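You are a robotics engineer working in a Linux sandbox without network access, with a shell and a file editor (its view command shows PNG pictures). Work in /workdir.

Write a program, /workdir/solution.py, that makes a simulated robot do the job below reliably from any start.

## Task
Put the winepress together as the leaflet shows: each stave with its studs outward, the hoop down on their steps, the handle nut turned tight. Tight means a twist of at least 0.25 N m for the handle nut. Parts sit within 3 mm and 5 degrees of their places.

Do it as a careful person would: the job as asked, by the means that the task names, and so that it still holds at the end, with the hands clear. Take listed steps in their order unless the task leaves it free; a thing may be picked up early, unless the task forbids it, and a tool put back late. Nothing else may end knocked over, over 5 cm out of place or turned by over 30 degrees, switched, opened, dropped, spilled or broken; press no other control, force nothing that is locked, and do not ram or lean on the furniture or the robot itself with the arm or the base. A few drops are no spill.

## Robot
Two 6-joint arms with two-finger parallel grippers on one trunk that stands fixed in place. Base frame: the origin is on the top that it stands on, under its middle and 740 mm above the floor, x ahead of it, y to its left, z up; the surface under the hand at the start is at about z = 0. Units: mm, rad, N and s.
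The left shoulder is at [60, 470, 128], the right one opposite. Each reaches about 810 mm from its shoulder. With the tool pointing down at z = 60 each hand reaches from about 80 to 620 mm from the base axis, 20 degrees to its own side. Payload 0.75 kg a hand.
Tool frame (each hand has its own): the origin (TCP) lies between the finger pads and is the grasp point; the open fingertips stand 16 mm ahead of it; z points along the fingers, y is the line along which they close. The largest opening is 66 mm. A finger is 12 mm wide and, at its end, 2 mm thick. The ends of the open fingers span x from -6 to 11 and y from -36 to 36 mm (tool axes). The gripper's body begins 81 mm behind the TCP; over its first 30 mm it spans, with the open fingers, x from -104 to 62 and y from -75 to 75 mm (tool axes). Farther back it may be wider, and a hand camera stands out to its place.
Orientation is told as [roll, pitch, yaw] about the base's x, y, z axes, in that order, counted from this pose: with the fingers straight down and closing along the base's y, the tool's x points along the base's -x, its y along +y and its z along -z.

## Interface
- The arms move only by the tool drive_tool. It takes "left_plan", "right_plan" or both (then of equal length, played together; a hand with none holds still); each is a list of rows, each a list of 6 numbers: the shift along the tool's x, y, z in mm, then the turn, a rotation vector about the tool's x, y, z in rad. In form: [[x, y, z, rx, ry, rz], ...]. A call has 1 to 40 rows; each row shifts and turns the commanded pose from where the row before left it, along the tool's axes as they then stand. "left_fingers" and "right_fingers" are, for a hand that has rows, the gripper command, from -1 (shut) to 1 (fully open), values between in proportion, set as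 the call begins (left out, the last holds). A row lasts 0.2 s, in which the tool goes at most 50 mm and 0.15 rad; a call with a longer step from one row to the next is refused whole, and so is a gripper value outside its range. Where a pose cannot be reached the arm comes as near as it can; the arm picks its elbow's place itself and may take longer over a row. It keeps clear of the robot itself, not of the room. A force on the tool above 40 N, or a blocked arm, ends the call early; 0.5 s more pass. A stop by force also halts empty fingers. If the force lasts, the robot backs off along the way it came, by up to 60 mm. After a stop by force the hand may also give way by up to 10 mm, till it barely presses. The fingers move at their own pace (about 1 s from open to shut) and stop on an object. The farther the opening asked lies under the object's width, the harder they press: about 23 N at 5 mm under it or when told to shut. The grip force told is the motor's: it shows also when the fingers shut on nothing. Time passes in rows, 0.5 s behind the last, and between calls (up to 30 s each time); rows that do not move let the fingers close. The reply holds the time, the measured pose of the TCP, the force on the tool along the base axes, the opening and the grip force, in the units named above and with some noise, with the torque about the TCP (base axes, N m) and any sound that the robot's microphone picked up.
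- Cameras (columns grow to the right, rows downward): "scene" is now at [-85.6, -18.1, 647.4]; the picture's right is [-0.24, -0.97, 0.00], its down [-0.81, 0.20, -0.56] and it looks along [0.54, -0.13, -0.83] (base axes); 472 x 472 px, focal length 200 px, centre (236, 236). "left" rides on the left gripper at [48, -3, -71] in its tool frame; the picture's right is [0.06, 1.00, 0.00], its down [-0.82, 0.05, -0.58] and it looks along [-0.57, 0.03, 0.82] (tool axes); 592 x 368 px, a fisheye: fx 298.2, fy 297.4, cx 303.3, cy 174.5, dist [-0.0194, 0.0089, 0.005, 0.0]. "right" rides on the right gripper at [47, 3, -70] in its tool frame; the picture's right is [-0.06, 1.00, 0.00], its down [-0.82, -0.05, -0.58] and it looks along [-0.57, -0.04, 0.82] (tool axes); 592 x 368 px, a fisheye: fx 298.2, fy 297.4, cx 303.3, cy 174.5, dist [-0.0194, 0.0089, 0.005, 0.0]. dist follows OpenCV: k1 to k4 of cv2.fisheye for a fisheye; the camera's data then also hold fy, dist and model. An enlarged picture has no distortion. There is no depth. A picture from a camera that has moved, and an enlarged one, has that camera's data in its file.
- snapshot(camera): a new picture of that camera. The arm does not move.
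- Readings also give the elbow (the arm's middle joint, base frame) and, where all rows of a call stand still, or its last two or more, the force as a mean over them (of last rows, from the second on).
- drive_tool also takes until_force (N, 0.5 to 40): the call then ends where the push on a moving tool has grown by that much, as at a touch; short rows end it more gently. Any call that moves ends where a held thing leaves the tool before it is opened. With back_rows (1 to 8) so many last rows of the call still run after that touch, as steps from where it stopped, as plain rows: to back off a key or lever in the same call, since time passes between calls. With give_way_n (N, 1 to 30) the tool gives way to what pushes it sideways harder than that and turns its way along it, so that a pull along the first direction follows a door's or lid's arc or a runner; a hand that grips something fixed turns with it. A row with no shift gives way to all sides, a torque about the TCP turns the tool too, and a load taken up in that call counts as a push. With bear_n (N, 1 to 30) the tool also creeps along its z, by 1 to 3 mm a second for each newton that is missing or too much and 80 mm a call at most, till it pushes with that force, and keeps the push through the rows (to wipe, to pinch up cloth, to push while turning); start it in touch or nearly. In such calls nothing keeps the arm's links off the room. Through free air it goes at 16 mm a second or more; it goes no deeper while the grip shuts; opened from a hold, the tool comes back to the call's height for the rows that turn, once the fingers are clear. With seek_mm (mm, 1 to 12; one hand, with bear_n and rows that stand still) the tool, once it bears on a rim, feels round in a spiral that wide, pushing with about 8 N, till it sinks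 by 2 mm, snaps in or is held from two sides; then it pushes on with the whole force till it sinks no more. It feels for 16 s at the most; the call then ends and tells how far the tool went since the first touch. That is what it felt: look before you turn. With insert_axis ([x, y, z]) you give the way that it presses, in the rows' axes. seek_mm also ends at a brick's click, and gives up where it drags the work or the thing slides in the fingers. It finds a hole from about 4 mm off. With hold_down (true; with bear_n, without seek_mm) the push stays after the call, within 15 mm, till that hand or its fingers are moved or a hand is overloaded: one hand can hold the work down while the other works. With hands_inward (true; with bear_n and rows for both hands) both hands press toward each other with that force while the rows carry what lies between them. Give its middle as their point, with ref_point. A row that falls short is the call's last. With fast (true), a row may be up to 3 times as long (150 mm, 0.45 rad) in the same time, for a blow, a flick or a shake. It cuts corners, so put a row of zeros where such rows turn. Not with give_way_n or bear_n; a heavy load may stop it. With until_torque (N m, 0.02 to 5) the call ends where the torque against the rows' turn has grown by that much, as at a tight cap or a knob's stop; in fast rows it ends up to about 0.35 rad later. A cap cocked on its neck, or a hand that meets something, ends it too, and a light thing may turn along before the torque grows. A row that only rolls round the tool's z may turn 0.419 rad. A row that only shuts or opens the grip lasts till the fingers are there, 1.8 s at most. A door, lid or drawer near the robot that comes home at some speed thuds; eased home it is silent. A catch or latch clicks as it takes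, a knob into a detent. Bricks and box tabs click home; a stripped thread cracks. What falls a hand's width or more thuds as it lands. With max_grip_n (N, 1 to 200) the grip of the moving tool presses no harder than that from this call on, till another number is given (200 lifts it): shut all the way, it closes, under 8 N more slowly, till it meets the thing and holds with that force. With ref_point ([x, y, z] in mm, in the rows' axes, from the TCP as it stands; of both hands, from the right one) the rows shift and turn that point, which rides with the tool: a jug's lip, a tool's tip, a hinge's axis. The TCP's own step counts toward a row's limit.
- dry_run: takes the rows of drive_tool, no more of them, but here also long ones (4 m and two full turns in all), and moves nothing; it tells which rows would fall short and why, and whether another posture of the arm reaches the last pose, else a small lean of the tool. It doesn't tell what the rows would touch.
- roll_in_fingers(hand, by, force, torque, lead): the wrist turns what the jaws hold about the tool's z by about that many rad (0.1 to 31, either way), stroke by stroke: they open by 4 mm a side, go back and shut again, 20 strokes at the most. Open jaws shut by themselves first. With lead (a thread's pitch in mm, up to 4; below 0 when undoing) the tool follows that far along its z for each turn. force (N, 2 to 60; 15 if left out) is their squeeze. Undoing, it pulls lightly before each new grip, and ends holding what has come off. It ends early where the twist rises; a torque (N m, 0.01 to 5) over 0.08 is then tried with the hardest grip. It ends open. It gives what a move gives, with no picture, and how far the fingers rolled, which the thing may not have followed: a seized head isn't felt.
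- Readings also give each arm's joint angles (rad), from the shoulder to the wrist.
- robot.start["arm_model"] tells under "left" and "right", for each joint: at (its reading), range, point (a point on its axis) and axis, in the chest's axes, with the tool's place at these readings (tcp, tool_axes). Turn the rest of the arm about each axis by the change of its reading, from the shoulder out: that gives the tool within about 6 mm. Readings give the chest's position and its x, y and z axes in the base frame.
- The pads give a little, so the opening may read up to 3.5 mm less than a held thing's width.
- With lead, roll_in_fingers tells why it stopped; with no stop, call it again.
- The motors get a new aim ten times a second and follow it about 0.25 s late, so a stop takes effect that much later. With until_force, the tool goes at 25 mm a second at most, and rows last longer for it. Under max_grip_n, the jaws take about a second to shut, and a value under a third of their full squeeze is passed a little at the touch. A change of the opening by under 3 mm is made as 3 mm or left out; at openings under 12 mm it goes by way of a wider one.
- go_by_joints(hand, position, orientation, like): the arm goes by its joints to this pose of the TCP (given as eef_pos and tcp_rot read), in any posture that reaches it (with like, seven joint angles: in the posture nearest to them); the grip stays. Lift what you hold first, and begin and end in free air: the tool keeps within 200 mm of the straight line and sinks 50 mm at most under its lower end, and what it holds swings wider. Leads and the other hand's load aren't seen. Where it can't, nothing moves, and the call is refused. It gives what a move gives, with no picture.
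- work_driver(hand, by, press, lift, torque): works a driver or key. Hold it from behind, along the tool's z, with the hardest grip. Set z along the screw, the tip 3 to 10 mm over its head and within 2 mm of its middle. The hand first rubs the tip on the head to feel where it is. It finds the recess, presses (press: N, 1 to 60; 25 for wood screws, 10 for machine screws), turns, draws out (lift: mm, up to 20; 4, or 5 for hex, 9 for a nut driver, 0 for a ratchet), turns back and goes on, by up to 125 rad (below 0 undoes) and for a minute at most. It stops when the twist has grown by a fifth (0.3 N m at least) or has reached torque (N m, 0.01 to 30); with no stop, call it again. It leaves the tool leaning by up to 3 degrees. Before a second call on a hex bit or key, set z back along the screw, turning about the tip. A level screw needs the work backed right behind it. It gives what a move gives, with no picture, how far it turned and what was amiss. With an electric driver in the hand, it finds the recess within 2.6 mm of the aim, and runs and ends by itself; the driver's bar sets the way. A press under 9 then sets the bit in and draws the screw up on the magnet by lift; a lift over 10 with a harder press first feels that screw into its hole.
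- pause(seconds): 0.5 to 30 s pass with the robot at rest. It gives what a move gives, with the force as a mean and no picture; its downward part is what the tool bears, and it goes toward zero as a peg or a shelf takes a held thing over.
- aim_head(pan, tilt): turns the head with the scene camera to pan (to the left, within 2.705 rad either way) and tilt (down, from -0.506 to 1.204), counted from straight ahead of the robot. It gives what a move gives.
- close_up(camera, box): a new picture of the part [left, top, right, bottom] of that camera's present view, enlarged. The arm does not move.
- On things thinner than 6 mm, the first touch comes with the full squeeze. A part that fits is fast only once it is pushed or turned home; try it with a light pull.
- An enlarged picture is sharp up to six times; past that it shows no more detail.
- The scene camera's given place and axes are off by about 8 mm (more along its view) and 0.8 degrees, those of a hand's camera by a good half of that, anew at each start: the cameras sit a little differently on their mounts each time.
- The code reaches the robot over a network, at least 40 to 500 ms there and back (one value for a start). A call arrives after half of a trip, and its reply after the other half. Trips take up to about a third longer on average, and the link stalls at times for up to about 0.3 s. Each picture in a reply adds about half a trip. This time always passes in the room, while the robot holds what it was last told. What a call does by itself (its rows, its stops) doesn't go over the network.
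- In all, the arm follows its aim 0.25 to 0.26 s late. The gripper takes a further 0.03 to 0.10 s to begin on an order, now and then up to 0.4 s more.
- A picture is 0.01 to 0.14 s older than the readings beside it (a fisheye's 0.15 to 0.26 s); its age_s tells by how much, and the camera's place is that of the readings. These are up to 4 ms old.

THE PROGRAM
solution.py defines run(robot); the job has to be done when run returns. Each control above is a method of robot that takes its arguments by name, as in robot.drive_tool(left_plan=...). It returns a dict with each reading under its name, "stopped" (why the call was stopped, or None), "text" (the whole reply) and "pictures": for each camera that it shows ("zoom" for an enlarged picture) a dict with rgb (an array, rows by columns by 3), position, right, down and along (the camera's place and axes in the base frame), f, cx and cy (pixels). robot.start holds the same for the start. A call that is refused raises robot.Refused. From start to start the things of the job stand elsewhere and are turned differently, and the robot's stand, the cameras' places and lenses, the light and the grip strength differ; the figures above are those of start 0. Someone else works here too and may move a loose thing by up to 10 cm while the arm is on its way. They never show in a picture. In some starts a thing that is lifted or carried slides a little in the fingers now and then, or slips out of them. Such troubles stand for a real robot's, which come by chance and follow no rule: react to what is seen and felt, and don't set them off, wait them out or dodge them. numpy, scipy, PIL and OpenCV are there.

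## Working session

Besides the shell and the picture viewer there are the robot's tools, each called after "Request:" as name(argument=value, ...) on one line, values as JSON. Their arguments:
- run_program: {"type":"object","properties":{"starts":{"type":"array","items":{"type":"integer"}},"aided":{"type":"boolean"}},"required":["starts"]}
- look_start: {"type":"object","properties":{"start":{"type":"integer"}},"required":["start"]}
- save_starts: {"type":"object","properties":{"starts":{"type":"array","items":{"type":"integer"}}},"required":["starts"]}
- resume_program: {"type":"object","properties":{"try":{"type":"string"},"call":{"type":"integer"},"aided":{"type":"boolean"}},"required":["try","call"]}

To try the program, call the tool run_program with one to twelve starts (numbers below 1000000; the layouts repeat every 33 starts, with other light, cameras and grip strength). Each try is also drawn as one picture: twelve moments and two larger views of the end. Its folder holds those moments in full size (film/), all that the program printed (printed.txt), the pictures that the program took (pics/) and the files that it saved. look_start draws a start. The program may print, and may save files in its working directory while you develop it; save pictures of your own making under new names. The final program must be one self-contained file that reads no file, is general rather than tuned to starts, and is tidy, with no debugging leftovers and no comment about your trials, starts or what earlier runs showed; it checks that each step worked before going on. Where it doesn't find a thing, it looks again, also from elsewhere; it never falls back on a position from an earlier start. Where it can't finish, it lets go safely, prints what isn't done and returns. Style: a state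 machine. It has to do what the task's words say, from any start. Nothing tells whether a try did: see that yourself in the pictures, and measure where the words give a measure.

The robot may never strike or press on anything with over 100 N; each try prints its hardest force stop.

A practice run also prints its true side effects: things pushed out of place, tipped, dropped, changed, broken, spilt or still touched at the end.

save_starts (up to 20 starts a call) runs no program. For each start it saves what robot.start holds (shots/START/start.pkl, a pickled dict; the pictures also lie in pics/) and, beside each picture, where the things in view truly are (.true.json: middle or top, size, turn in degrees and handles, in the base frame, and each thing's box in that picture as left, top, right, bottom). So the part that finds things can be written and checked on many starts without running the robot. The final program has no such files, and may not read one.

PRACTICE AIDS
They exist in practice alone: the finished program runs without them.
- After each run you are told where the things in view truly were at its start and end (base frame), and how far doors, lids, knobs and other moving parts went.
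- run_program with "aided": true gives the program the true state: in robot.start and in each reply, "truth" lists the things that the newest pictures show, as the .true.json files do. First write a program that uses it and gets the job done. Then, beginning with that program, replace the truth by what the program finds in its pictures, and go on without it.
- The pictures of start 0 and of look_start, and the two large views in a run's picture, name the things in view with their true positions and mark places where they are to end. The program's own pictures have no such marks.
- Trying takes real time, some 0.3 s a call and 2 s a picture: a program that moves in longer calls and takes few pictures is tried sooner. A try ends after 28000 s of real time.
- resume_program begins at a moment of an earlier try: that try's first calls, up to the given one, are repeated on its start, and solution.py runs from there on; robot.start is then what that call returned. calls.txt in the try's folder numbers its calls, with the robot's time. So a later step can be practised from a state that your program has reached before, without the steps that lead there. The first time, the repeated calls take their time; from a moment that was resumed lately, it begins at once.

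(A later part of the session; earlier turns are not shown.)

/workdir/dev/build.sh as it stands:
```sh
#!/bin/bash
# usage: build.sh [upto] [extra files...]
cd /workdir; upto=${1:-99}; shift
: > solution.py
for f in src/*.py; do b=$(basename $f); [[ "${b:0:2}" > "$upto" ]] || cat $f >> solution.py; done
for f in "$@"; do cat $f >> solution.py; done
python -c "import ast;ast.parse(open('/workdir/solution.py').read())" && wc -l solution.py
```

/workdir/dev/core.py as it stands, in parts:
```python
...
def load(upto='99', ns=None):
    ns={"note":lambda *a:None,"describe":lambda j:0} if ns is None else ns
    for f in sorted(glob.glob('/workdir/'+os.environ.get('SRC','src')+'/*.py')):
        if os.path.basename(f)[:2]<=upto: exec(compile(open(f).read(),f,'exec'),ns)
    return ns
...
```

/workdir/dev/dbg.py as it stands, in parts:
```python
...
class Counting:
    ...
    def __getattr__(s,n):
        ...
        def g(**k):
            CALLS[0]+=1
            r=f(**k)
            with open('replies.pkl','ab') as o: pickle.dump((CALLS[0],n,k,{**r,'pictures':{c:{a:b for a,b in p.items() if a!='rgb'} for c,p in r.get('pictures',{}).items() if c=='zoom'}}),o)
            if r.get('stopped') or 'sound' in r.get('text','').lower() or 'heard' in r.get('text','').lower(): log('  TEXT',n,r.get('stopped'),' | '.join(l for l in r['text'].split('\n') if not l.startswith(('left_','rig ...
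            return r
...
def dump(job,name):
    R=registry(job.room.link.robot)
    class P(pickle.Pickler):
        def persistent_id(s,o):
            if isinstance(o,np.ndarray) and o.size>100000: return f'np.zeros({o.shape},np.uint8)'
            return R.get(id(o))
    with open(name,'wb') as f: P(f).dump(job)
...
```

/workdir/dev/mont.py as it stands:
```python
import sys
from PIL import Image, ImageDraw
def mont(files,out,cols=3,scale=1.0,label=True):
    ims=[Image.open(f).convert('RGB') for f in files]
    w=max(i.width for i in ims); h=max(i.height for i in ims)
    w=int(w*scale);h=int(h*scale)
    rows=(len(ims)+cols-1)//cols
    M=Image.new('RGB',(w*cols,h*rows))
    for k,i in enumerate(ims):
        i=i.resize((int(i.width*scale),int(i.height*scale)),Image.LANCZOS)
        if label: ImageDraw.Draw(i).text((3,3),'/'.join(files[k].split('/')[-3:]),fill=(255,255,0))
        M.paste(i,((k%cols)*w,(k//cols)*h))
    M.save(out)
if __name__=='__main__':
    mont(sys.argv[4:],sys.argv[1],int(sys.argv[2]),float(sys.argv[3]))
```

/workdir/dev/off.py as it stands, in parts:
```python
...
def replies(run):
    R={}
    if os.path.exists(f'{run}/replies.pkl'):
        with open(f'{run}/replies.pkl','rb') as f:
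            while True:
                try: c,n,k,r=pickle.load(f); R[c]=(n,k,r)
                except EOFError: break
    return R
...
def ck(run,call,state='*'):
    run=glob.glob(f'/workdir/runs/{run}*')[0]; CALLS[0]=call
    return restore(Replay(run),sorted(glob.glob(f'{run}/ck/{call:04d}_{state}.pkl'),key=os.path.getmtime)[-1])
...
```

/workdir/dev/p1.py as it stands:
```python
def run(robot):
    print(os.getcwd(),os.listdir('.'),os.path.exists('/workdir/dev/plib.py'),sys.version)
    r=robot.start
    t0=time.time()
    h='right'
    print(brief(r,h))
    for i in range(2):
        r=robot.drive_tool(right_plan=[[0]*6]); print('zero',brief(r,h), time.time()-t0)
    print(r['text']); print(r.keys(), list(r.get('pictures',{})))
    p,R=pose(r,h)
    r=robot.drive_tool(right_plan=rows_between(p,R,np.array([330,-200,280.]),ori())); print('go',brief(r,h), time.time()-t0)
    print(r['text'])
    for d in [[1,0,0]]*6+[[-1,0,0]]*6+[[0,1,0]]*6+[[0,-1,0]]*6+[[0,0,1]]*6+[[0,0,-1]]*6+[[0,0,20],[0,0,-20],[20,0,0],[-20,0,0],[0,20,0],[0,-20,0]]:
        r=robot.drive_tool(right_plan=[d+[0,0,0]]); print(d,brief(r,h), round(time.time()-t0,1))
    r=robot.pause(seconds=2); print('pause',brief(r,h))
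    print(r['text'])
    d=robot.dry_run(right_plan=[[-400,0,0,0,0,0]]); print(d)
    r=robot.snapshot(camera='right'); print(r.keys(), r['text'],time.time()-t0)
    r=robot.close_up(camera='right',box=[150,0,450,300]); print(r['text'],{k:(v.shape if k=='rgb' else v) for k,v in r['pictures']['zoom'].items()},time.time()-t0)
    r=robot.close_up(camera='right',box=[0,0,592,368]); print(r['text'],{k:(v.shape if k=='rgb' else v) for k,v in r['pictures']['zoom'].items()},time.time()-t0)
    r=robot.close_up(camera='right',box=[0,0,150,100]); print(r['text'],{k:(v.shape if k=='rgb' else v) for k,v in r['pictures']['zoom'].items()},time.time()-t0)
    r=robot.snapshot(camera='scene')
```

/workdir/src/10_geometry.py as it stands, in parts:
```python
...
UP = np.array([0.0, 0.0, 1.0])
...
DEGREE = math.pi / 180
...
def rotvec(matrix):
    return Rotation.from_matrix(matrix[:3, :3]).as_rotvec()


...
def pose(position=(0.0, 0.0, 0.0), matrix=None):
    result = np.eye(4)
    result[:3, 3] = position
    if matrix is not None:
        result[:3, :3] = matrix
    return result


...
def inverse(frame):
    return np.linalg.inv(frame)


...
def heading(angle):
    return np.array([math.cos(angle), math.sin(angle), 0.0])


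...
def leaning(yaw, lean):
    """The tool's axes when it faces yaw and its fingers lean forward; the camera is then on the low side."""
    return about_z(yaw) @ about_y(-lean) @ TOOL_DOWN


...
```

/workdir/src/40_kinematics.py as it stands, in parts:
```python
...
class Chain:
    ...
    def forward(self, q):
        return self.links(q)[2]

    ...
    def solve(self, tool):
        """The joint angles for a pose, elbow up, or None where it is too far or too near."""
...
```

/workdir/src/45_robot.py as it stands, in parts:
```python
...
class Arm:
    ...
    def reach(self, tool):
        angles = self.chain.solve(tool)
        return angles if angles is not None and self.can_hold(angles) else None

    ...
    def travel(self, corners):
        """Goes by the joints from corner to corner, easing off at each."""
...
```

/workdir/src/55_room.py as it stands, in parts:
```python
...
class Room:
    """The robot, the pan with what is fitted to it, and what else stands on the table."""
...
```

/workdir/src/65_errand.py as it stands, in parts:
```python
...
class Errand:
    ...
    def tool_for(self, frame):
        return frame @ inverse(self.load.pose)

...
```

Request:
run_program(starts=[34,35,36,37,38,39,40,41])

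```text
start 34: the program ran to its end; ended at 1354 s after 729 calls; force stops 1, the hardest at 46 N; side effects: none; picture: runs/027_start34/film.png
truly, at the start (base frame, mm): press pan middle [354.0, 15.0, 100.0], turned -96.0 degrees; stave middle [429.0, 380.0, 62.0], turned -82.0 degrees; stave middle [436.0, 332.0, 62.0], turned -82.0 degrees; stave middle [443.0, 285.0, 62.0], turned -82.0 degrees; stave middle [449.0, 237.0, 62.0], turned -82.0 degrees; stave middle [456.0, 190.0, 62.0], turned -82.0 degrees; stave middle [379.0, 373.0, 62.0], turned -82.0 degrees; stave middle [386.0, 325.0, 62.0], turned -82.0 degrees; stave middle [393.0, 278.0, 62.0], turned -82.0 degrees; stave middle [400.0, 230.0, 62.0], turned -82.0 degrees; stave middle [407.0, 183.0, 62.0], turned -82.0 degrees; hoop middle [426.0, -184.0, 9.0], turned -88.0 degrees; drain disc middle [152.0, -114.0, 11.0], turned 168.0 degrees; pressing plate middle [187.0, -326.0, 15.0], turned -28.0 degrees; spacer block middle [414.0, -364.0, 15.0], turned 13.0 degrees; spacer block middle [523.0, -314.0, 15.0], turned -158.0 degrees
truly, at the end (base frame, mm): press pan middle [354.0, 15.0, 100.0], turned -96.0 degrees; stave middle [419.0, -11.0, 118.0], turned 66.0 degrees; stave middle [393.0, -40.0, 118.0], turned 30.0 degrees; stave middle [355.0, -48.0, 118.0], turned -6.0 degrees; stave middle [319.0, -33.0, 118.0], turned -42.0 degrees; stave middle [299.0, 1.0, 118.0], turned -77.0 degrees; stave middle [423.0, 28.0, 118.0], turned 103.0 degrees; stave middle [403.0, 61.0, 118.0], turned 139.0 degrees; stave middle [367.0, 77.0, 118.0], turned 174.0 degrees; stave middle [329.0, 69.0, 118.0], turned -150.0 degrees; stave middle [303.0, 39.0, 118.0], turned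 -114.0 degrees; hoop middle [361.0, 13.0, 161.0], turned -141.0 degrees; drain disc middle [361.0, 15.0, 73.0], turned -137.0 degrees; pressing plate middle [361.0, 14.0, 99.0], turned -83.0 degrees; spacer block middle [362.0, 15.0, 159.0], turned -17.0 degrees; spacer block middle [361.0, 15.0, 129.0], turned -176.0 degrees
grasp: the fingers did not close on the pressing plate
grasp: row 1 steps farther than a row can; nothing moved
recover: row 1 steps farther than a row can; nothing moved
grasp: the right arm was stopped: stopped in row 7 (right hand): the force on the tool passed its limit at 46 N (the readings are from after the stop); the commanded pose is now the measured one
lower: the stave does not go in
choose: no arm can take the handle nut to its place
choose: no arm can take the handle nut to its place
choose: no arm can take the handle nut to its place
choose: no arm can take the handle nut to its place
choose: no arm can take the handle nut to its place
choose: no arm can take the handle nut to its place
choose: no arm can take the handle nut to its place
Not done: 1 x handle nut not fitted, the handle nut not tight
seats left 1 calls 729

start 35: the program ran to its end; ended at 1041 s after 558 calls; force stops 0; side effects: none; picture: runs/027_start35/film.png
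truly, at the start (base frame, mm): press pan middle [200.0, -37.0, 100.0], turned -92.0 degrees; stave middle [343.0, 376.0, 62.0], turned -83.0 degrees; stave middle [349.0, 328.0, 62.0], turned -83.0 degrees; stave middle [356.0, 281.0, 62.0], turned -83.0 degrees; stave middle [362.0, 233.0, 62.0], turned -83.0 degrees; stave middle [368.0, 186.0, 62.0], turned -83.0 degrees; stave middle [294.0, 370.0, 62.0], turned -83.0 degrees; stave middle [300.0, 322.0, 62.0], turned -83.0 degrees; stave middle [306.0, 274.0, 62.0], turned -83.0 degrees; stave middle [312.0, 227.0, 62.0], turned -83.0 degrees; stave middle [318.0, 179.0, 62.0], turned -83.0 degrees; hoop middle [411.0, -299.0, 9.0], turned -93.0 degrees; drain disc middle [240.0, -234.0, 11.0], turned -93.0 degrees; pressing plate middle [241.0, -384.0, 15.0], turned 100.0 degrees; spacer block middle [292.0, -521.0, 15.0], turned 115.0 degrees; spacer block middle [654.0, -268.0, 15.0], turned 89.0 degrees
truly, at the end (base frame, mm): press pan middle [200.0, -37.0, 100.0], turned -92.0 degrees; stave middle [266.0, -58.0, 118.0], turned 70.0 degrees; stave middle [242.0, -89.0, 118.0], turned 34.0 degrees; stave middle [205.0, -100.0, 118.0], turned -2.0 degrees; stave middle [168.0, -88.0, 118.0], turned -38.0 degrees; stave middle [146.0, -55.0, 118.0], turned -74.0 degrees; stave middle [267.0, -19.0, 118.0], turned 106.0 degrees; stave middle [245.0, 12.0, 118.0], turned 142.0 degrees; stave middle [209.0, 25.0, 118.0], turned 178.0 degrees; stave middle [171.0, 15.0, 118.0], turned -145.0 degrees; stave middle [147.0, -17.0, 118.0], turned -110.0 degrees; hoop middle [207.0, -38.0, 161.0], turned -47.0 degrees; drain disc middle [207.0, -38.0, 73.0], turned -71.0 degrees; pressing plate middle [207.0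, -37.0, 99.0], turned 147.0 degrees; spacer block middle [207.0, -37.0, 159.0], turned -164.0 degrees; spacer block middle [206.0, -37.0, 129.0], turned 106.0 degrees
choose: no arm can take the handle nut to its place
choose: no arm can take the handle nut to its place
choose: no arm can take the handle nut to its place
choose: no arm can take the handle nut to its place
choose: no arm can take the handle nut to its place
choose: no arm can take the handle nut to its place
choose: no arm can take the handle nut to its place
Not done: 1 x handle nut not fitted, the handle nut not tight
seats left 1 calls 558

start 36: the program ran to its end; ended at 869 s after 514 calls; force stops 0; side effects: none; picture: runs/027_start36/film.png
truly, at the start (base frame, mm): press pan middle [289.0, 53.0, 100.0], turned 97.0 degrees; stave middle [374.0, 448.0, 62.0], turned -88.0 degrees; stave middle [376.0, 400.0, 62.0], turned -88.0 degrees; stave middle [378.0, 352.0, 62.0], turned -88.0 degrees; stave middle [380.0, 304.0, 62.0], turned -88.0 degrees; stave middle [382.0, 256.0, 62.0], turned -88.0 degrees; stave middle [324.0, 446.0, 62.0], turned -88.0 degrees; stave middle [326.0, 398.0, 62.0], turned -88.0 degrees; stave middle [328.0, 350.0, 62.0], turned -88.0 degrees; stave middle [330.0, 302.0, 62.0], turned -88.0 degrees; stave middle [332.0, 254.0, 62.0], turned -88.0 degrees; hoop middle [370.0, -174.0, 9.0], turned -93.0 degrees; drain disc middle [215.0, -145.0, 11.0], turned -85.0 degrees; pressing plate middle [207.0, -330.0, 15.0], turned 151.0 degrees; spacer block middle [549.0, -268.0, 15.0], turned 2.0 degrees; spacer block middle [3.0, -148.0, 15.0], turned -81.0 degrees
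truly, at the end (base frame, mm): press pan middle [289.0, 53.0, 100.0], turned 97.0 degrees; stave middle [221.0, 64.0, 118.0], turned -101.0 degrees; stave middle [239.0, 98.0, 118.0], turned -136.0 degrees; stave middle [274.0, 115.0, 118.0], turned -172.0 degrees; stave middle [312.0, 108.0, 118.0], turned 151.0 degrees; stave middle [340.0, 80.0, 118.0], turned 115.0 degrees; stave middle [225.0, 25.0, 118.0], turned -65.0 degrees; stave middle [252.0, -2.0, 118.0], turned -29.0 degrees; stave middle [290.0, -10.0, 118.0], turned 7.0 degrees; stave middle [325.0, 6.0, 118.0], turned 43.0 degrees; stave middle [344.0, 41.0, 118.0], turned 79.0 degrees; hoop middle [284.0, 53.0, 161.0], turned -146.0 degrees; drain disc middle [282.0, 53.0, 73.0], turned -114.0 degrees; pressing plate middle [281.0, 52.0, 99.0], turned 109.0 degrees; spacer block middle [282.0, 52.0, 129.0], turned 93.0 degrees; spacer block middle [282.0, 53.0, 159.0], turned -37.0 degrees
choose: no handle nut is to be seen
choose: no handle nut is to be seen
choose: no handle nut is to be seen
choose: no handle nut is to be seen
choose: no handle nut is to be seen
choose: no handle nut is to be seen
choose: no handle nut is to be seen
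Not done: 1 x handle nut not fitted, the handle nut not tight
seats left 1 calls 514

start 37: the program ran to its end; ended at 1066 s after 629 calls; force stops 0; side effects: none; picture: runs/027_start37/film.png
truly, at the start (base frame, mm): press pan middle [333.0, 12.0, 100.0], turned -83.0 degrees; stave middle [454.0, 376.0, 62.0], turned -95.0 degrees; stave middle [450.0, 329.0, 62.0], turned -95.0 degrees; stave middle [446.0, 281.0, 62.0], turned -95.0 degrees; stave middle [442.0, 233.0, 62.0], turned -95.0 degrees; stave middle [438.0, 185.0, 62.0], turned -95.0 degrees; stave middle [405.0, 381.0, 62.0], turned -95.0 degrees; stave middle [401.0, 333.0, 62.0], turned -95.0 degrees; stave middle [397.0, 285.0, 62.0], turned -95.0 degrees; stave middle [393.0, 237.0, 62.0], turned -95.0 degrees; stave middle [389.0, 189.0, 62.0], turned -95.0 degrees; hoop middle [458.0, -279.0, 9.0], turned -6.0 degrees; drain disc middle [291.0, -207.0, 11.0], turned 3.0 degrees; pressing plate middle [287.0, -379.0, 15.0], turned 175.0 degrees; spacer block middle [125.0, -325.0, 15.0], turned -148.0 degrees; spacer block middle [483.0, -419.0, 15.0], turned -73.0 degrees
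truly, at the end (base frame, mm): press pan middle [333.0, 12.0, 100.0], turned -83.0 degrees; stave middle [401.0, 0.0, 118.0], turned 79.0 degrees; stave middle [383.0, -34.0, 118.0], turned 43.0 degrees; stave middle [348.0, -50.0, 118.0], turned 7.0 degrees; stave middle [310.0, -43.0, 118.0], turned -29.0 degrees; stave middle [282.0, -14.0, 118.0], turned -65.0 degrees; stave middle [397.0, 38.0, 118.0], turned 115.0 degrees; stave middle [370.0, 66.0, 118.0], turned 151.0 degrees; stave middle [333.0, 74.0, 118.0], turned -173.0 degrees; stave middle [297.0, 59.0, 118.0], turned -137.0 degrees; stave middle [279.0, 25.0, 118.0], turned -101.0 degrees; hoop middle [338.0, 10.0, 161.0], turned -47.0 degrees; drain disc middle [340.0, 12.0, 73.0], turned -61.0 degrees; pressing plate middle [341.0, 13.0, 99.0], turned -82.0 degrees; spacer block middle [341.0, 12.0, 159.0], turned 15.0 degrees; spacer block middle [341.0, 13.0, 129.0], turned -90.0 degrees
lower: the stave does not go in
check: the hoop does not sit right
choose: no hoop is to be seen
choose: no hoop is to be seen
choose: no hoop is to be seen
choose: no hoop is to be seen
choose: no hoop is to be seen
choose: no hoop is to be seen
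Not done: 1 x hoop not fitted, 1 x thrust washer not fitted, 1 x handle nut not fitted, the handle nut not tight
seats left 3 calls 629

start 38: the program ran to its end; ended at 1136 s after 628 calls; force stops 0; side effects: none; picture: runs/027_start38/film.png
truly, at the start (base frame, mm): press pan middle [311.0, -140.0, 100.0], turned 98.0 degrees; stave middle [375.0, 245.0, 62.0], turned -101.0 degrees; stave middle [366.0, 198.0, 62.0], turned -101.0 degrees; stave middle [357.0, 151.0, 62.0], turned -101.0 degrees; stave middle [348.0, 104.0, 62.0], turned -101.0 degrees; stave middle [338.0, 57.0, 62.0], turned -101.0 degrees; stave middle [326.0, 255.0, 62.0], turned -101.0 degrees; stave middle [317.0, 208.0, 62.0], turned -101.0 degrees; stave middle [308.0, 161.0, 62.0], turned -101.0 degrees; stave middle [298.0, 114.0, 62.0], turned -101.0 degrees; stave middle [289.0, 67.0, 62.0], turned -101.0 degrees; hoop middle [437.0, -367.0, 9.0], turned -115.0 degrees; drain disc middle [188.0, -371.0, 11.0], turned 90.0 degrees; pressing plate middle [234.0, -577.0, 15.0], turned -162.0 degrees; spacer block middle [403.0, -560.0, 15.0], turned -88.0 degrees; spacer block middle [501.0, -520.0, 15.0], turned 94.0 degrees
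truly, at the end (base frame, mm): press pan middle [311.0, -140.0, 100.0], turned 98.0 degrees; stave middle [296.0, -79.0, 118.0], turned -173.0 degrees; stave middle [334.0, -86.0, 118.0], turned 152.0 degrees; stave middle [361.0, -114.0, 118.0], turned 116.0 degrees; stave middle [274.0, -197.0, 118.0], turned -28.0 degrees; stave middle [247.0, -168.0, 118.0], turned -64.0 degrees; stave middle [313.0, -204.0, 118.0], turned 8.0 degrees; stave middle [348.0, -187.0, 118.0], turned 44.0 degrees; stave middle [365.0, -152.0, 118.0], turned 80.0 degrees; stave middle [261.0, -96.0, 118.0], turned -136.0 degrees; stave middle [242.0, -130.0, 118.0], turned -100.0 degrees; hoop middle [304.0, -140.0, 161.0], turned -83.0 degrees; drain disc middle [304.0, -142.0, 73.0], turned 110.0 degrees; pressing plate middle [304.0, -142.0, 99.0], turned -70.0 degrees; spacer block middle [304.0, -142.0, 159.0], turned -21.0 degrees; spacer block middle [303.0, -142.0, 129.0], turned 162.0 degrees
choose: no thrust washer is to be seen
choose: no thrust washer is to be seen
choose: no thrust washer is to be seen
choose: no thrust washer is to be seen
choose: no thrust washer is to be seen
choose: no thrust washer is to be seen
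choose: no thrust washer is to be seen
Not done: 1 x thrust washer not fitted, 1 x handle nut not fitted, the handle nut not tight
seats left 2 calls 628

start 39: the program ran to its end; ended at 1209 s after 706 calls; force stops 0; side effects: none; picture: runs/027_start39/film.png
truly, at the start (base frame, mm): press pan middle [306.0, -97.0, 100.0], turned -89.0 degrees; stave middle [424.0, 279.0, 62.0], turned -90.0 degrees; stave middle [424.0, 231.0, 62.0], turned -90.0 degrees; stave middle [424.0, 183.0, 62.0], turned -90.0 degrees; stave middle [425.0, 135.0, 62.0], turned -90.0 degrees; stave middle [425.0, 87.0, 62.0], turned -90.0 degrees; stave middle [374.0, 279.0, 62.0], turned -90.0 degrees; stave middle [374.0, 231.0, 62.0], turned -90.0 degrees; stave middle [374.0, 183.0, 62.0], turned -90.0 degrees; stave middle [375.0, 135.0, 62.0], turned -90.0 degrees; stave middle [375.0, 87.0, 62.0], turned -90.0 degrees; hoop middle [365.0, -311.0, 9.0], turned -96.0 degrees; drain disc middle [102.0, -298.0, 11.0], turned -7.0 degrees; pressing plate middle [439.0, -508.0, 15.0], turned 18.0 degrees; spacer block middle [303.0, -452.0, 15.0], turned 68.0 degrees; spacer block middle [552.0, -230.0, 15.0], turned 30.0 degrees
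truly, at the end (base frame, mm): press pan middle [306.0, -97.0, 100.0], turned -89.0 degrees; stave middle [373.0, -116.0, 118.0], turned 73.0 degrees; stave middle [351.0, -148.0, 118.0], turned 37.0 degrees; stave middle [277.0, -149.0, 118.0], turned -35.0 degrees; stave middle [254.0, -117.0, 118.0], turned -71.0 degrees; stave middle [312.0, -34.0, 118.0], turned -180.0 degrees; stave middle [373.0, -77.0, 118.0], turned 109.0 degrees; stave middle [349.0, -46.0, 118.0], turned 145.0 degrees; stave middle [275.0, -47.0, 118.0], turned -143.0 degrees; stave middle [253.0, -79.0, 118.0], turned -108.0 degrees; stave middle [314.0, -160.0, 118.0], turned 1.0 degrees; hoop middle [314.0, -98.0, 161.0], turned -75.0 degrees; drain disc middle [313.0, -97.0, 73.0], turned -18.0 degrees; pressing plate middle [314.0, -97.0, 99.0], turned 91.0 degrees; spacer block middle [313.0, -98.0, 159.0], turned 128.0 degrees; spacer block middle [313.0, -97.0, 129.0], turned -18.0 degrees
choose: no arm can take the handle nut to its place
choose: no arm can take the handle nut to its place
choose: no arm can take the handle nut to its place
choose: no arm can take the handle nut to its place
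choose: no arm can take the handle nut to its place
choose: no arm can take the handle nut to its place
choose: no arm can take the handle nut to its place
Not done: 1 x handle nut not fitted, the handle nut not tight
seats left 1 calls 706

start 40: the program ran to its end; ended at 167 s after 205 calls; force stops 0; side effects: none; picture: runs/027_start40/film.png
truly, at the start (base frame, mm): press pan middle [324.0, 37.0, 100.0], turned -91.0 degrees; stave middle [294.0, 403.0, 62.0], turned -83.0 degrees; stave middle [300.0, 356.0, 62.0], turned -83.0 degrees; stave middle [306.0, 308.0, 62.0], turned -83.0 degrees; stave middle [312.0, 260.0, 62.0], turned -83.0 degrees; stave middle [317.0, 213.0, 62.0], turned -83.0 degrees; stave middle [245.0, 397.0, 62.0], turned -83.0 degrees; stave middle [251.0, 350.0, 62.0], turned -83.0 degrees; stave middle [256.0, 302.0, 62.0], turned -83.0 degrees; stave middle [262.0, 254.0, 62.0], turned -83.0 degrees; stave middle [268.0, 207.0, 62.0], turned -83.0 degrees; hoop middle [403.0, -223.0, 9.0], turned -95.0 degrees; drain disc middle [184.0, -141.0, 11.0], turned -106.0 degrees; pressing plate middle [203.0, -315.0, 15.0], turned -138.0 degrees; spacer block middle [381.0, -377.0, 15.0], turned -173.0 degrees; spacer block middle [613.0, -273.0, 15.0], turned 121.0 degrees
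truly, at the end (base frame, mm): press pan middle [324.0, 37.0, 100.0], turned -91.0 degrees; stave middle [294.0, 403.0, 62.0], turned -83.0 degrees; stave middle [300.0, 356.0, 62.0], turned -83.0 degrees; stave middle [306.0, 308.0, 62.0], turned -83.0 degrees; stave middle [312.0, 260.0, 62.0], turned -83.0 degrees; stave middle [317.0, 213.0, 62.0], turned -83.0 degrees; stave middle [245.0, 397.0, 62.0], turned -83.0 degrees; stave middle [251.0, 350.0, 62.0], turned -83.0 degrees; stave middle [256.0, 302.0, 62.0], turned -83.0 degrees; stave middle [262.0, 254.0, 62.0], turned -83.0 degrees; stave middle [268.0, 207.0, 62.0], turned -83.0 degrees; hoop middle [403.0, -223.0, 9.0], turned -95.0 degrees; drain disc middle [184.0, -141.0, 11.0], turned -106.0 degrees; pressing plate middle [203.0, -315.0, 15.0], turned -138.0 degrees; spacer block middle [381.0, -377.0, 15.0], turned -173.0 degrees; spacer block middle [613.0, -273.0, 15.0], turned 121.0 degrees
calibrate: the left camera does not show its fingers
calibrate: the left camera does not show its fingers
calibrate: the left camera does not show its fingers
calibrate: the left camera does not show its fingers
calibrate: the left camera does not show its fingers
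calibrate: the left camera does not show its fingers
calibrate: the left camera does not show its fingers
Not done: 1 x drain disc not fitted, 1 x pressing plate not fitted, 2 x spacer block not fitted, 10 x stave not fitted, 1 x hoop not fitted, 1 x thrust washer not fitted, 1 x handle nut not fitted, the handle nut not tight
seats left 17 calls 205

start 41: the program ran to its end; ended at 970 s after 538 calls; force stops 0; side effects: none; picture: runs/027_start41/film.png
truly, at the start (base frame, mm): press pan middle [367.0, 51.0, 100.0], turned 14.0 degrees; stave middle [328.0, 466.0, 62.0], turned -70.0 degrees; stave middle [344.0, 421.0, 62.0], turned -70.0 degrees; stave middle [361.0, 376.0, 62.0], turned -70.0 degrees; stave middle [377.0, 331.0, 62.0], turned -70.0 degrees; stave middle [393.0, 285.0, 62.0], turned -70.0 degrees; stave middle [281.0, 449.0, 62.0], turned -70.0 degrees; stave middle [297.0, 404.0, 62.0], turned -70.0 degrees; stave middle [314.0, 359.0, 62.0], turned -70.0 degrees; stave middle [330.0, 314.0, 62.0], turned -70.0 degrees; stave middle [346.0, 268.0, 62.0], turned -70.0 degrees; hoop middle [387.0, -201.0, 9.0], turned -80.0 degrees; drain disc middle [143.0, 10.0, 11.0], turned -12.0 degrees; pressing plate middle [150.0, -233.0, 15.0], turned 10.0 degrees; spacer block middle [223.0, -364.0, 15.0], turned 64.0 degrees; spacer block middle [530.0, -187.0, 15.0], turned 165.0 degrees
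truly, at the end (base frame, mm): press pan middle [367.0, 51.0, 100.0], turned 14.0 degrees; stave middle [370.0, 120.0, 118.0], turned 176.0 degrees; stave middle [405.0, 105.0, 118.0], turned 140.0 degrees; stave middle [426.0, 73.0, 118.0], turned 104.0 degrees; stave middle [423.0, 34.0, 118.0], turned 68.0 degrees; stave middle [398.0, 4.0, 118.0], turned 32.0 degrees; stave middle [331.0, 111.0, 118.0], turned -148.0 degrees; stave middle [307.0, 82.0, 118.0], turned -112.0 degrees; stave middle [304.0, 43.0, 118.0], turned -76.0 degrees; stave middle [325.0, 10.0, 118.0], turned -40.0 degrees; stave middle [361.0, -5.0, 118.0], turned -4.0 degrees; hoop middle [365.0, 57.0, 161.0], turned 178.0 degrees; drain disc middle [364.0, 58.0, 73.0], turned 58.0 degrees; pressing plate middle [365.0, 59.0, 99.0], turned -174.0 degrees; spacer block middle [365.0, 59.0, 159.0], turned -84.0 degrees; spacer block middle [365.0, 59.0, 129.0], turned 137.0 degrees
choose: no arm can take the handle nut to its place
choose: no arm can take the handle nut to its place
choose: no arm can take the handle nut to its place
choose: no arm can take the handle nut to its place
choose: no arm can take the handle nut to its place
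choose: no arm can take the handle nut to its place
choose: no arm can take the handle nut to its place
Not done: 1 x handle nut not fitted, the handle nut not tight
seats left 1 calls 538
```

```bash
cd /workdir; awk '$1>=100 && $1<=200' runs/027_start34/log.txt | grep -vE "^[0-9]+ [A-Z]+ [0-9]+s cpu [0-9.]+ $" | sed -E 's/ +/ /g' | cut -c1-230 | head -50; grep -n "SETBACK\|TEXT" runs/027_start3[4-9]/log.txt runs/027_start41/log.txt | grep -v CHOOSE | cut -c6-200
```

```text
101 check 0.81/107 [-0. 0.1 -0.3 -0. -0.1 -0. ]
101 plan pressing plate right [ 180. -331. 0.] cost 5/6 slide 4 lean 25 
106 seen 0.85/175 [-0.9 1.9 -0.1 0.1 0. 0. ]
112 grasp [ 1.3 -6.6 15.9 -0.1 0.3 -0.1] 0.0
112 GRASP 204s cpu 0.0 SETBACK
120 facing [68.4 57.7]
120 rack 0.68/1763 [413.6 276. 1.1]
126 plan pressing plate right [ 180. -331. 0.] cost 5/6 slide 4 lean 25 
130 seen 0.87/170 [-0.9 1.8 0.1 0.1 0. 0. ]
134 GRASP 242s cpu 0.0 SETBACK
136 RECOVER 243s cpu 0.0 SETBACK
144 facing [68.6 58.6]
144 rack 0.69/1763 [413.6 276. 1.1]
150 plan pressing plate right [ 180. -331. 0.] cost 5/6 slide 4 lean 25 
154 seen 0.81/165 [-1.2 1.8 -0.1 0.1 0.1 0. ]
156 TEXT drive_tool stopped in row 7 (right hand): the force on the tool passed its limit at 46 N (the readings are from after the stop); the commanded pose is now the measured one right joints allow a turn about the tool's z of: 
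156 GRASP 270s cpu 0.0 SETBACK
165 facing [68.7 58.5]
165 rack 0.69/1763 [413.7 276. 1. ]
171 plan pressing plate right [ 184. -323. 0.] cost 5/6 slide 4 lean 25 
175 seen 0.85/175 [-1.2 1.9 -0.1 0.1 0.1 0. ]
179 grasp [-0.7 -0.4 -0.2 -0.1 0.2 0.3] 43.2
182 held 0.75/142 [ 0. -0.1 0. 0. 0. -0. ]
185 held 0.75/143 [ 0. 0. 0. -0. 0. 0.]
188 push [ -0.4 -0.2 108.2 0.4 0.1 -0.1] 108.0 [11.8 20.3 6.5]
189 push [-0.5 0.3 7.7 -0. -0.2 0.3] 4.0 [0. 1. 3.4]
192 held 0.74/142 [-0. -0. 0. -0.1 0.1 0. ]
195 push [ -0.6 -0.3 108.8 0.1 0.1 -0.4] 108.0 [10.6 17.9 4. ]
196 push [-0.3 0.3 6.3 -0.1 -0.3 0.2] 4.0 [1.4 1.2 5.4]
200 check 0.84/153 [-0.2 -0.2 0.5 0. 0. -0. ]
200 plan spacer block right [ 517. -320. 0.] cost 4/4 slide 0 lean 25 
027_start34/log.txt:40:112 GRASP 204s cpu 0.0 SETBACK
027_start34/log.txt:49:134 GRASP 242s cpu 0.0 SETBACK
027_start34/log.txt:50:136 RECOVER 243s cpu 0.0 SETBACK
027_start34/log.txt:59:156   TEXT drive_tool stopped in row 7 (right hand): the force on the tool passed its limit at 46 N (the readings are from after the stop); the commanded pose is now the me
027_start34/log.txt:60:156 GRASP 270s cpu 0.0 SETBACK
027_start34/log.txt:250:472 LOWER 872s cpu 2.7 SETBACK
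027_start37/log.txt:119:252 LOWER 424s cpu 2.9 SETBACK
027_start37/log.txt:339:576 CHECK 993s cpu 0.1 SETBACK
```

```bash
cd /workdir && cat > /tmp/a.py <<'EOF'
exec(open('/workdir/dev/off.py').read())
R=replies('/workdir/runs/027_start34')
for c in list(range(103,114))+list(range(130,136))+[155,156,177,178,179]:
    if c not in R: print(c,'refused'); continue
    n,k,r=R[c]; p=k.get('right_plan')
    print(c,n,len(p) if p else '', np.array(p)[:,:3].sum(0) if p else '', r.get('right_eef_pos'),r.get('right_contact_force'),r.get('right_opening'))
EOF
python /tmp/a.py; python dev/mont.py tmp/m.png 2 0.9 runs/027_start34/n0106_seen.jpg runs/027_start34/n0175_seen.jpg
```

```text
103 drive_tool 2 [0. 0. 0.] [256.3, -446.3, 334.5] [0.8, 0.3, 0.9] 66.0
104 drive_tool 25 [ -4.1  95.7 267.2] [198.7, -346.6, 84.0] [5.8, 0.4, 4.4] 66.0
105 pause   [198.6, -346.6, 83.8] [3.8, 0.8, 2.8] 66.0
106 close_up   None None None
107 drive_tool 4 [-0.7  3.1  4.3] [195.3, -346.3, 80.0] [1.5, -2.2, 6.2] 66.0
108 drive_tool 6 [-0.6  0.9 38.6] [192.4, -333.6, 57.2] [1.3, -1.6, 7.2] 66.0
109 drive_tool 2 [ 2.7  2.6 17.9] [192.0, -333.2, 57.0] [0.1, 0.4, 3.3] 66.0
110 drive_tool 2 [ 5.   4.3 16.5] [191.7, -333.2, 56.8] [0.1, 0.7, 3.7] 66.0
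111 drive_tool 2 [ 6.7  5.7 15.4] [191.6, -333.3, 56.7] [-0.4, 1.4, 3.9] 66.0
112 drive_tool 2 [0. 0. 0.] [191.0, -333.6, 56.3] [0.7, -0.8, 2.4] 0.0
113 drive_tool 2 [0. 0. 0.] [190.2, -333.5, 55.8] [-2.3, 0.6, 0.5] 66.0
130 close_up   None None None
131 drive_tool 6 [ -7.9 -16.6  20.5] [184.7, -356.3, 83.1] [-2.0, -1.1, 3.5] 66.0
132 drive_tool 7 [11.1 12.7 33. ] [181.6, -357.0, 77.7] [0.8, -1.2, 6.1] 66.0
133 drive_tool 2 [25.8 15.6 26. ] [181.5, -357.1, 77.6] [0.3, -2.6, 5.6] 66.0
134 refused
135 drive_tool 2 [0. 0. 0.] [181.3, -357.1, 77.4] [0.5, -2.3, 4.9] 66.0
155 drive_tool 5 [-13.8 -29.7 -31.6] [206.3, -328.8, 103.3] [-6.5, -1.8, -3.5] 66.0
156 drive_tool 7 [ 31.9 -13.4  62.4] [223.9, -317.7, 48.5] [1.1, -3.8, 3.4] 66.0
177 drive_tool 6 [ 0.8  1.2 38.3] [193.8, -322.5, 46.1] [1.4, -1.1, 5.8] 66.0
178 drive_tool 2 [0.2 0.1 6.5] [193.0, -320.5, 40.3] [1.9, -1.8, 6.5] 66.0
179 drive_tool 2 [ 0. -0.  0.] [192.6, -320.3, 40.0] [-0.3, -3.7, 8.4] 43.2
```

View /workdir/tmp/m.png

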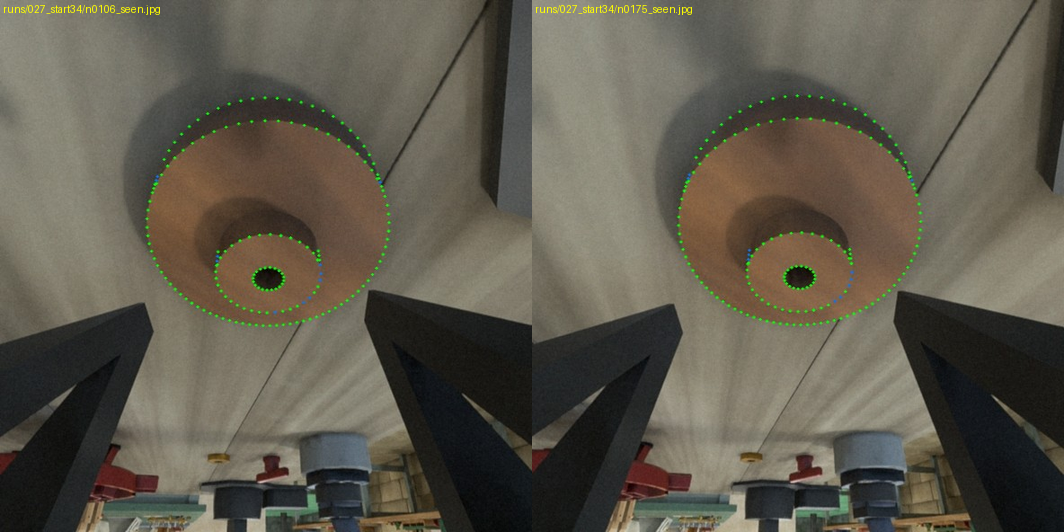

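```bash
cd /workdir && cat > /tmp/a.py <<'EOF'
exec(open('/workdir/dev/off.py').read())
np.set_printoptions(precision=3)
R=replies('/workdir/runs/027_start34')
for c in (107,108,109,111,131,132,155,156,177,178):
    n,k,r=R[c]
    print(c,np.array(r['right_joint angles']),' | '.join(l for l in r['text'].split('\n') if not l.startswith(('left_','right_','chest','head pan','clock')))[:500])
job=ck('027_start34',107,'GRASP'); arm=job.errand.arm
print(arm.chain.limits.T, arm.offsets, arm.chain.crook)
e=job.errand; print(arm.chain.solve(e.hold.tool_for(e.part.pose))-arm.offsets)
EOF
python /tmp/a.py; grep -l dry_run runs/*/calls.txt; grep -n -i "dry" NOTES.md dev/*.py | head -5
```

```text
107 [ 0.248 -0.517  0.     2.644  0.52   1.059 -1.894] right joints allow a turn about the tool's z of: [4.887, -1.047]
108 [ 0.33  -0.445  0.     2.69   0.569  0.923 -1.897] right hand out of reach, approached as far as the arm can: row 4 (row 4: the arm would meet the robot's body; short by 4.0 mm and 0.0 rad) | right joints allow a turn about the tool's z of: [4.887, -1.047]
109 [ 0.33  -0.443  0.     2.691  0.576  0.923 -1.915] right hand out of reach, approached as far as the arm can: row 1 (row 1: the arm would meet the robot's body; short by 18.0 mm and 0.0 rad) | right joints allow a turn about the tool's z of: [4.887, -1.047]
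111 [ 0.328 -0.443  0.     2.693  0.576  0.923 -1.915] right hand out of reach, approached as far as the arm can: row 1 (row 1: the arm would meet the robot's body; short by 19.0 mm and 0.035 rad) | right joints allow a turn about the tool's z of: [4.887, -1.047]
131 [ 0.264 -0.592  0.     2.66   0.45   1.094 -1.81 ] right joints allow a turn about the tool's z of: [4.887, -1.222]
132 [ 0.264 -0.586  0.     2.677  0.454  1.08  -1.819] right hand out of reach, approached as far as the arm can: row 3 (row 3: the arm would meet the robot's body; short by 7.0 mm and 0.0 rad) | right joints allow a turn about the tool's z of: [1.92, 0.0]
155 [ 0.295 -0.431  0.     2.51   0.527  1.175 -1.84 ] right joints allow a turn about the tool's z of: [4.887, -1.222]
156 [ 0.248 -0.237  0.     2.615  0.745  0.911 -2.084] right joints allow a turn about the tool's z of: [5.061, -0.873] | stops so far: 1, the hardest at 46 N | stopped in row 7 (right hand): the force on the tool passed its limit at 46 N (the readings are from after the stop); the commanded pose is now the measured one
177 [ 0.387 -0.382  0.     2.697  0.614  0.845 -1.904] right joints allow a turn about the tool's z of: [4.887, -1.047] | stops so far: 1, the hardest at 46 N
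178 [ 0.403 -0.356  0.     2.702  0.628  0.815 -1.918] right joints allow a turn about the tool's z of: [2.094, -0.349] | stops so far: 1, the hardest at 46 N
[[-3.054 -1.815  0.035 -3.054 -1.833 -3.054]
 [ 3.054  1.222  3.107  3.054  2.199  3.054]] [ 0.001  0.     0.008 -0.027  0.032  0.013] 0.19576726324798302
[ 0.372 -0.382  2.722  0.62   0.828 -1.934]
runs/005_start8/calls.txt
dev/p1.py:17:    d=robot.dry_run(right_plan=[[-400,0,0,0,0,0]]); print(d)
```

```bash
cd /workdir && cat > tmp/x.py <<'EOF'
def run(robot):
    room=Room(robot); rng=np.random.default_rng(1); out=[]
    for arm in room.arms: arm.travel([arm.home])
    for arm in room.arms:
        n=0
        while n<170:
            r=rng.uniform(90,260); a=rng.uniform(-1.7,1.7); z=rng.choice([20,40,110,170,230])
            T=pose(arm.chain.shoulder*[1,1,0]+r*heading(a)+z*UP,leaning(rng.uniform(-np.pi,np.pi),rng.choice([0,0,15,-15,25,-25,35,-35,45,60])*DEGREE))
            q=arm.reach(T)
            if q is None: continue
            n+=1; path=[arm.chain.forward(arm.home+t*(q-arm.home)) for t in np.linspace(0,1,31)[1:]]
            rows=[]; c=arm.command
            for p in path: s=inverse(c)@p; rows.append(np.r_[s[:3,3],rotvec(s)].tolist()); c=p
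            d=robot.dry_run(**{f'{arm.name}_plan':rows}); out.append((arm.name,arm.home,q,d['text']))
    print(d.keys()); pickle.dump(out,open('dry.pkl','wb'))
EOF
dev/build.sh 99 dev/dbg.py tmp/x.py
```

```text
2148 solution.py
```

Request:
run_program(starts=[0])

```text
start 0: the program ran to its end; ended at 66 s after 344 calls; force stops 0; side effects: none; picture: runs/028_start0/film.png
truly, at the start (base frame, mm): press pan middle [393.0, -157.0, 100.0], turned 179.0 degrees; stave middle [435.0, 259.0, 62.0], turned -92.0 degrees; stave middle [433.0, 211.0, 62.0], turned -92.0 degrees; stave middle [431.0, 163.0, 62.0], turned -92.0 degrees; stave middle [429.0, 115.0, 62.0], turned -92.0 degrees; stave middle [427.0, 67.0, 62.0], turned -92.0 degrees; stave middle [385.0, 261.0, 62.0], turned -92.0 degrees; stave middle [383.0, 213.0, 62.0], turned -92.0 degrees; stave middle [381.0, 165.0, 62.0], turned -92.0 degrees; stave middle [379.0, 117.0, 62.0], turned -92.0 degrees; stave middle [377.0, 69.0, 62.0], turned -92.0 degrees; hoop middle [422.0, -386.0, 9.0], turned -94.0 degrees; drain disc middle [211.0, -250.0, 11.0], turned 93.0 degrees; pressing plate middle [230.0, -410.0, 15.0], turned 86.0 degrees; spacer block middle [529.0, -515.0, 15.0], turned -152.0 degrees; spacer block middle [347.0, -616.0, 15.0], turned -24.0 degrees
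truly, at the end (base frame, mm): press pan middle [393.0, -157.0, 100.0], turned 179.0 degrees; stave middle [435.0, 259.0, 62.0], turned -92.0 degrees; stave middle [433.0, 211.0, 62.0], turned -92.0 degrees; stave middle [431.0, 163.0, 62.0], turned -92.0 degrees; stave middle [429.0, 115.0, 62.0], turned -92.0 degrees; stave middle [427.0, 67.0, 62.0], turned -92.0 degrees; stave middle [385.0, 261.0, 62.0], turned -92.0 degrees; stave middle [383.0, 213.0, 62.0], turned -92.0 degrees; stave middle [381.0, 165.0, 62.0], turned -92.0 degrees; stave middle [379.0, 117.0, 62.0], turned -92.0 degrees; stave middle [377.0, 69.0, 62.0], turned -92.0 degrees; hoop middle [422.0, -386.0, 9.0], turned -94.0 degrees; drain disc middle [211.0, -250.0, 11.0], turned 93.0 degrees; pressing plate middle [230.0, -410.0, 15.0], turned 86.0 degrees; spacer block middle [529.0, -515.0, 15.0], turned -152.0 degrees; spacer block middle [347.0, -616.0, 15.0], turned -24.0 degrees
dict_keys(['stopped', 'text', 'every row is in reach', 'pictures'])
```

```bash
cd /workdir && python - <<'EOF'
import pickle,collections,re
D=pickle.load(open('runs/028_start0/dry.pkl','rb'))
print(collections.Counter(re.sub(r'[-\d.]+','#',d[3])[:110] for d in D).most_common(6))
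print([d[3][:600] for d in D if 'body' in d[3]][:2])
EOF
python dev/mont.py tmp/m.png 2 0.9 $(ls runs/027_start40/n*mount*.jpg | head -2); grep mount runs/027_start*/log.txt | cut -c6-120 | head -16
```

```text
[('every row is in reach', 278), ("left hand would fall short: row #, #, #, # (row #: the arm would meet the robot's body; short by # mm and # ra", 7), ("right hand would fall short: row # (row #: the arm would meet the robot's body; short by # mm and # rad; no cl", 7), ("right hand would fall short: row #, #, # (row #: the arm would meet the robot's body; short by # mm and # rad;", 6), ("left hand would fall short: row #, # (row #: the arm would meet the robot's body; short by # mm and # rad; no ", 5), ("right hand would fall short: row #, #, #, # (row #: the arm would meet the robot's body; short by # mm and # r", 5)]
["left hand would fall short: row 27, 28, 29, 30 (row 27: the arm would meet the robot's body; short by 10.0 mm and 0.017 rad; no clear posture reaches the last pose from here)", "left hand would fall short: row 30 (row 30: the arm would meet the robot's body; short by 7.0 mm and 0.035 rad; no clear posture reaches the last pose from here; it does with the tool turned by [-0.175, -0.175, -0.07] rad about the base axes)"]
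027_start34/log.txt:28   mount 0.97/150 [ 2.1 -4.5  0.2  0.3  0.3  0.1]
027_start34/log.txt:50   mount 0.97/144 [ 3.9 -4.1 -2.5 -0.2 -0.1  0.1]
027_start35/log.txt:28   mount 0.96/142 [ 3.3  5.3 -3.5  0.1  0.   0.3]
027_start35/log.txt:51   mount 0.96/161 [-0.4  2.6 -4.   0.4 -0.3 -0.4]
027_start36/log.txt:31   mount 0.96/153 [ 1.9 -0.8  5.3  0.1 -0.2 -0.2]
027_start36/log.txt:54   mount 0.97/151 [-1.7  5.  -0.7 -0.2 -0.3  0. ]
027_start37/log.txt:28   mount 0.97/150 [ 0.1 -0.2  1.8 -0.1  0.1  0.3]
027_start37/log.txt:50   mount 0.92/146 [-1.6 -2.6  3.8  0.2 -0.2  0.1]
027_start38/log.txt:31   mount 0.96/153 [ 1.9 -1.6  8.1  0.4 -0.2 -0.4]
027_start38/log.txt:53   mount 0.96/147 [-7.5  0.5  8.9  0.2 -0.5 -0.2]
027_start39/log.txt:30   mount 0.97/147 [-7.4  0.2  7.1 -0.1 -0.2  0.1]
027_start39/log.txt:52   mount 0.96/153 [ 3.3  1.1  5.4 -0.1  0.1 -0. ]
027_start40/log.txt:31   mount 0.51/152 [ 0.8 -1.4 -3.2  0.  -0.2  0.3]
027_start40/log.txt:60   mount 0.47/154 [ 1.3 -2.2  0.8 -0.1 -0.1 -0.2]
027_start40/log.txt:89   mount 0.53/150 [ 0.8 -1.4 -3.2  0.  -0.2  0.3]
027_start40/log.txt:118   mount 0.52/150 [ 0.8 -1.4 -3.3  0.  -0.2  0.3]
```

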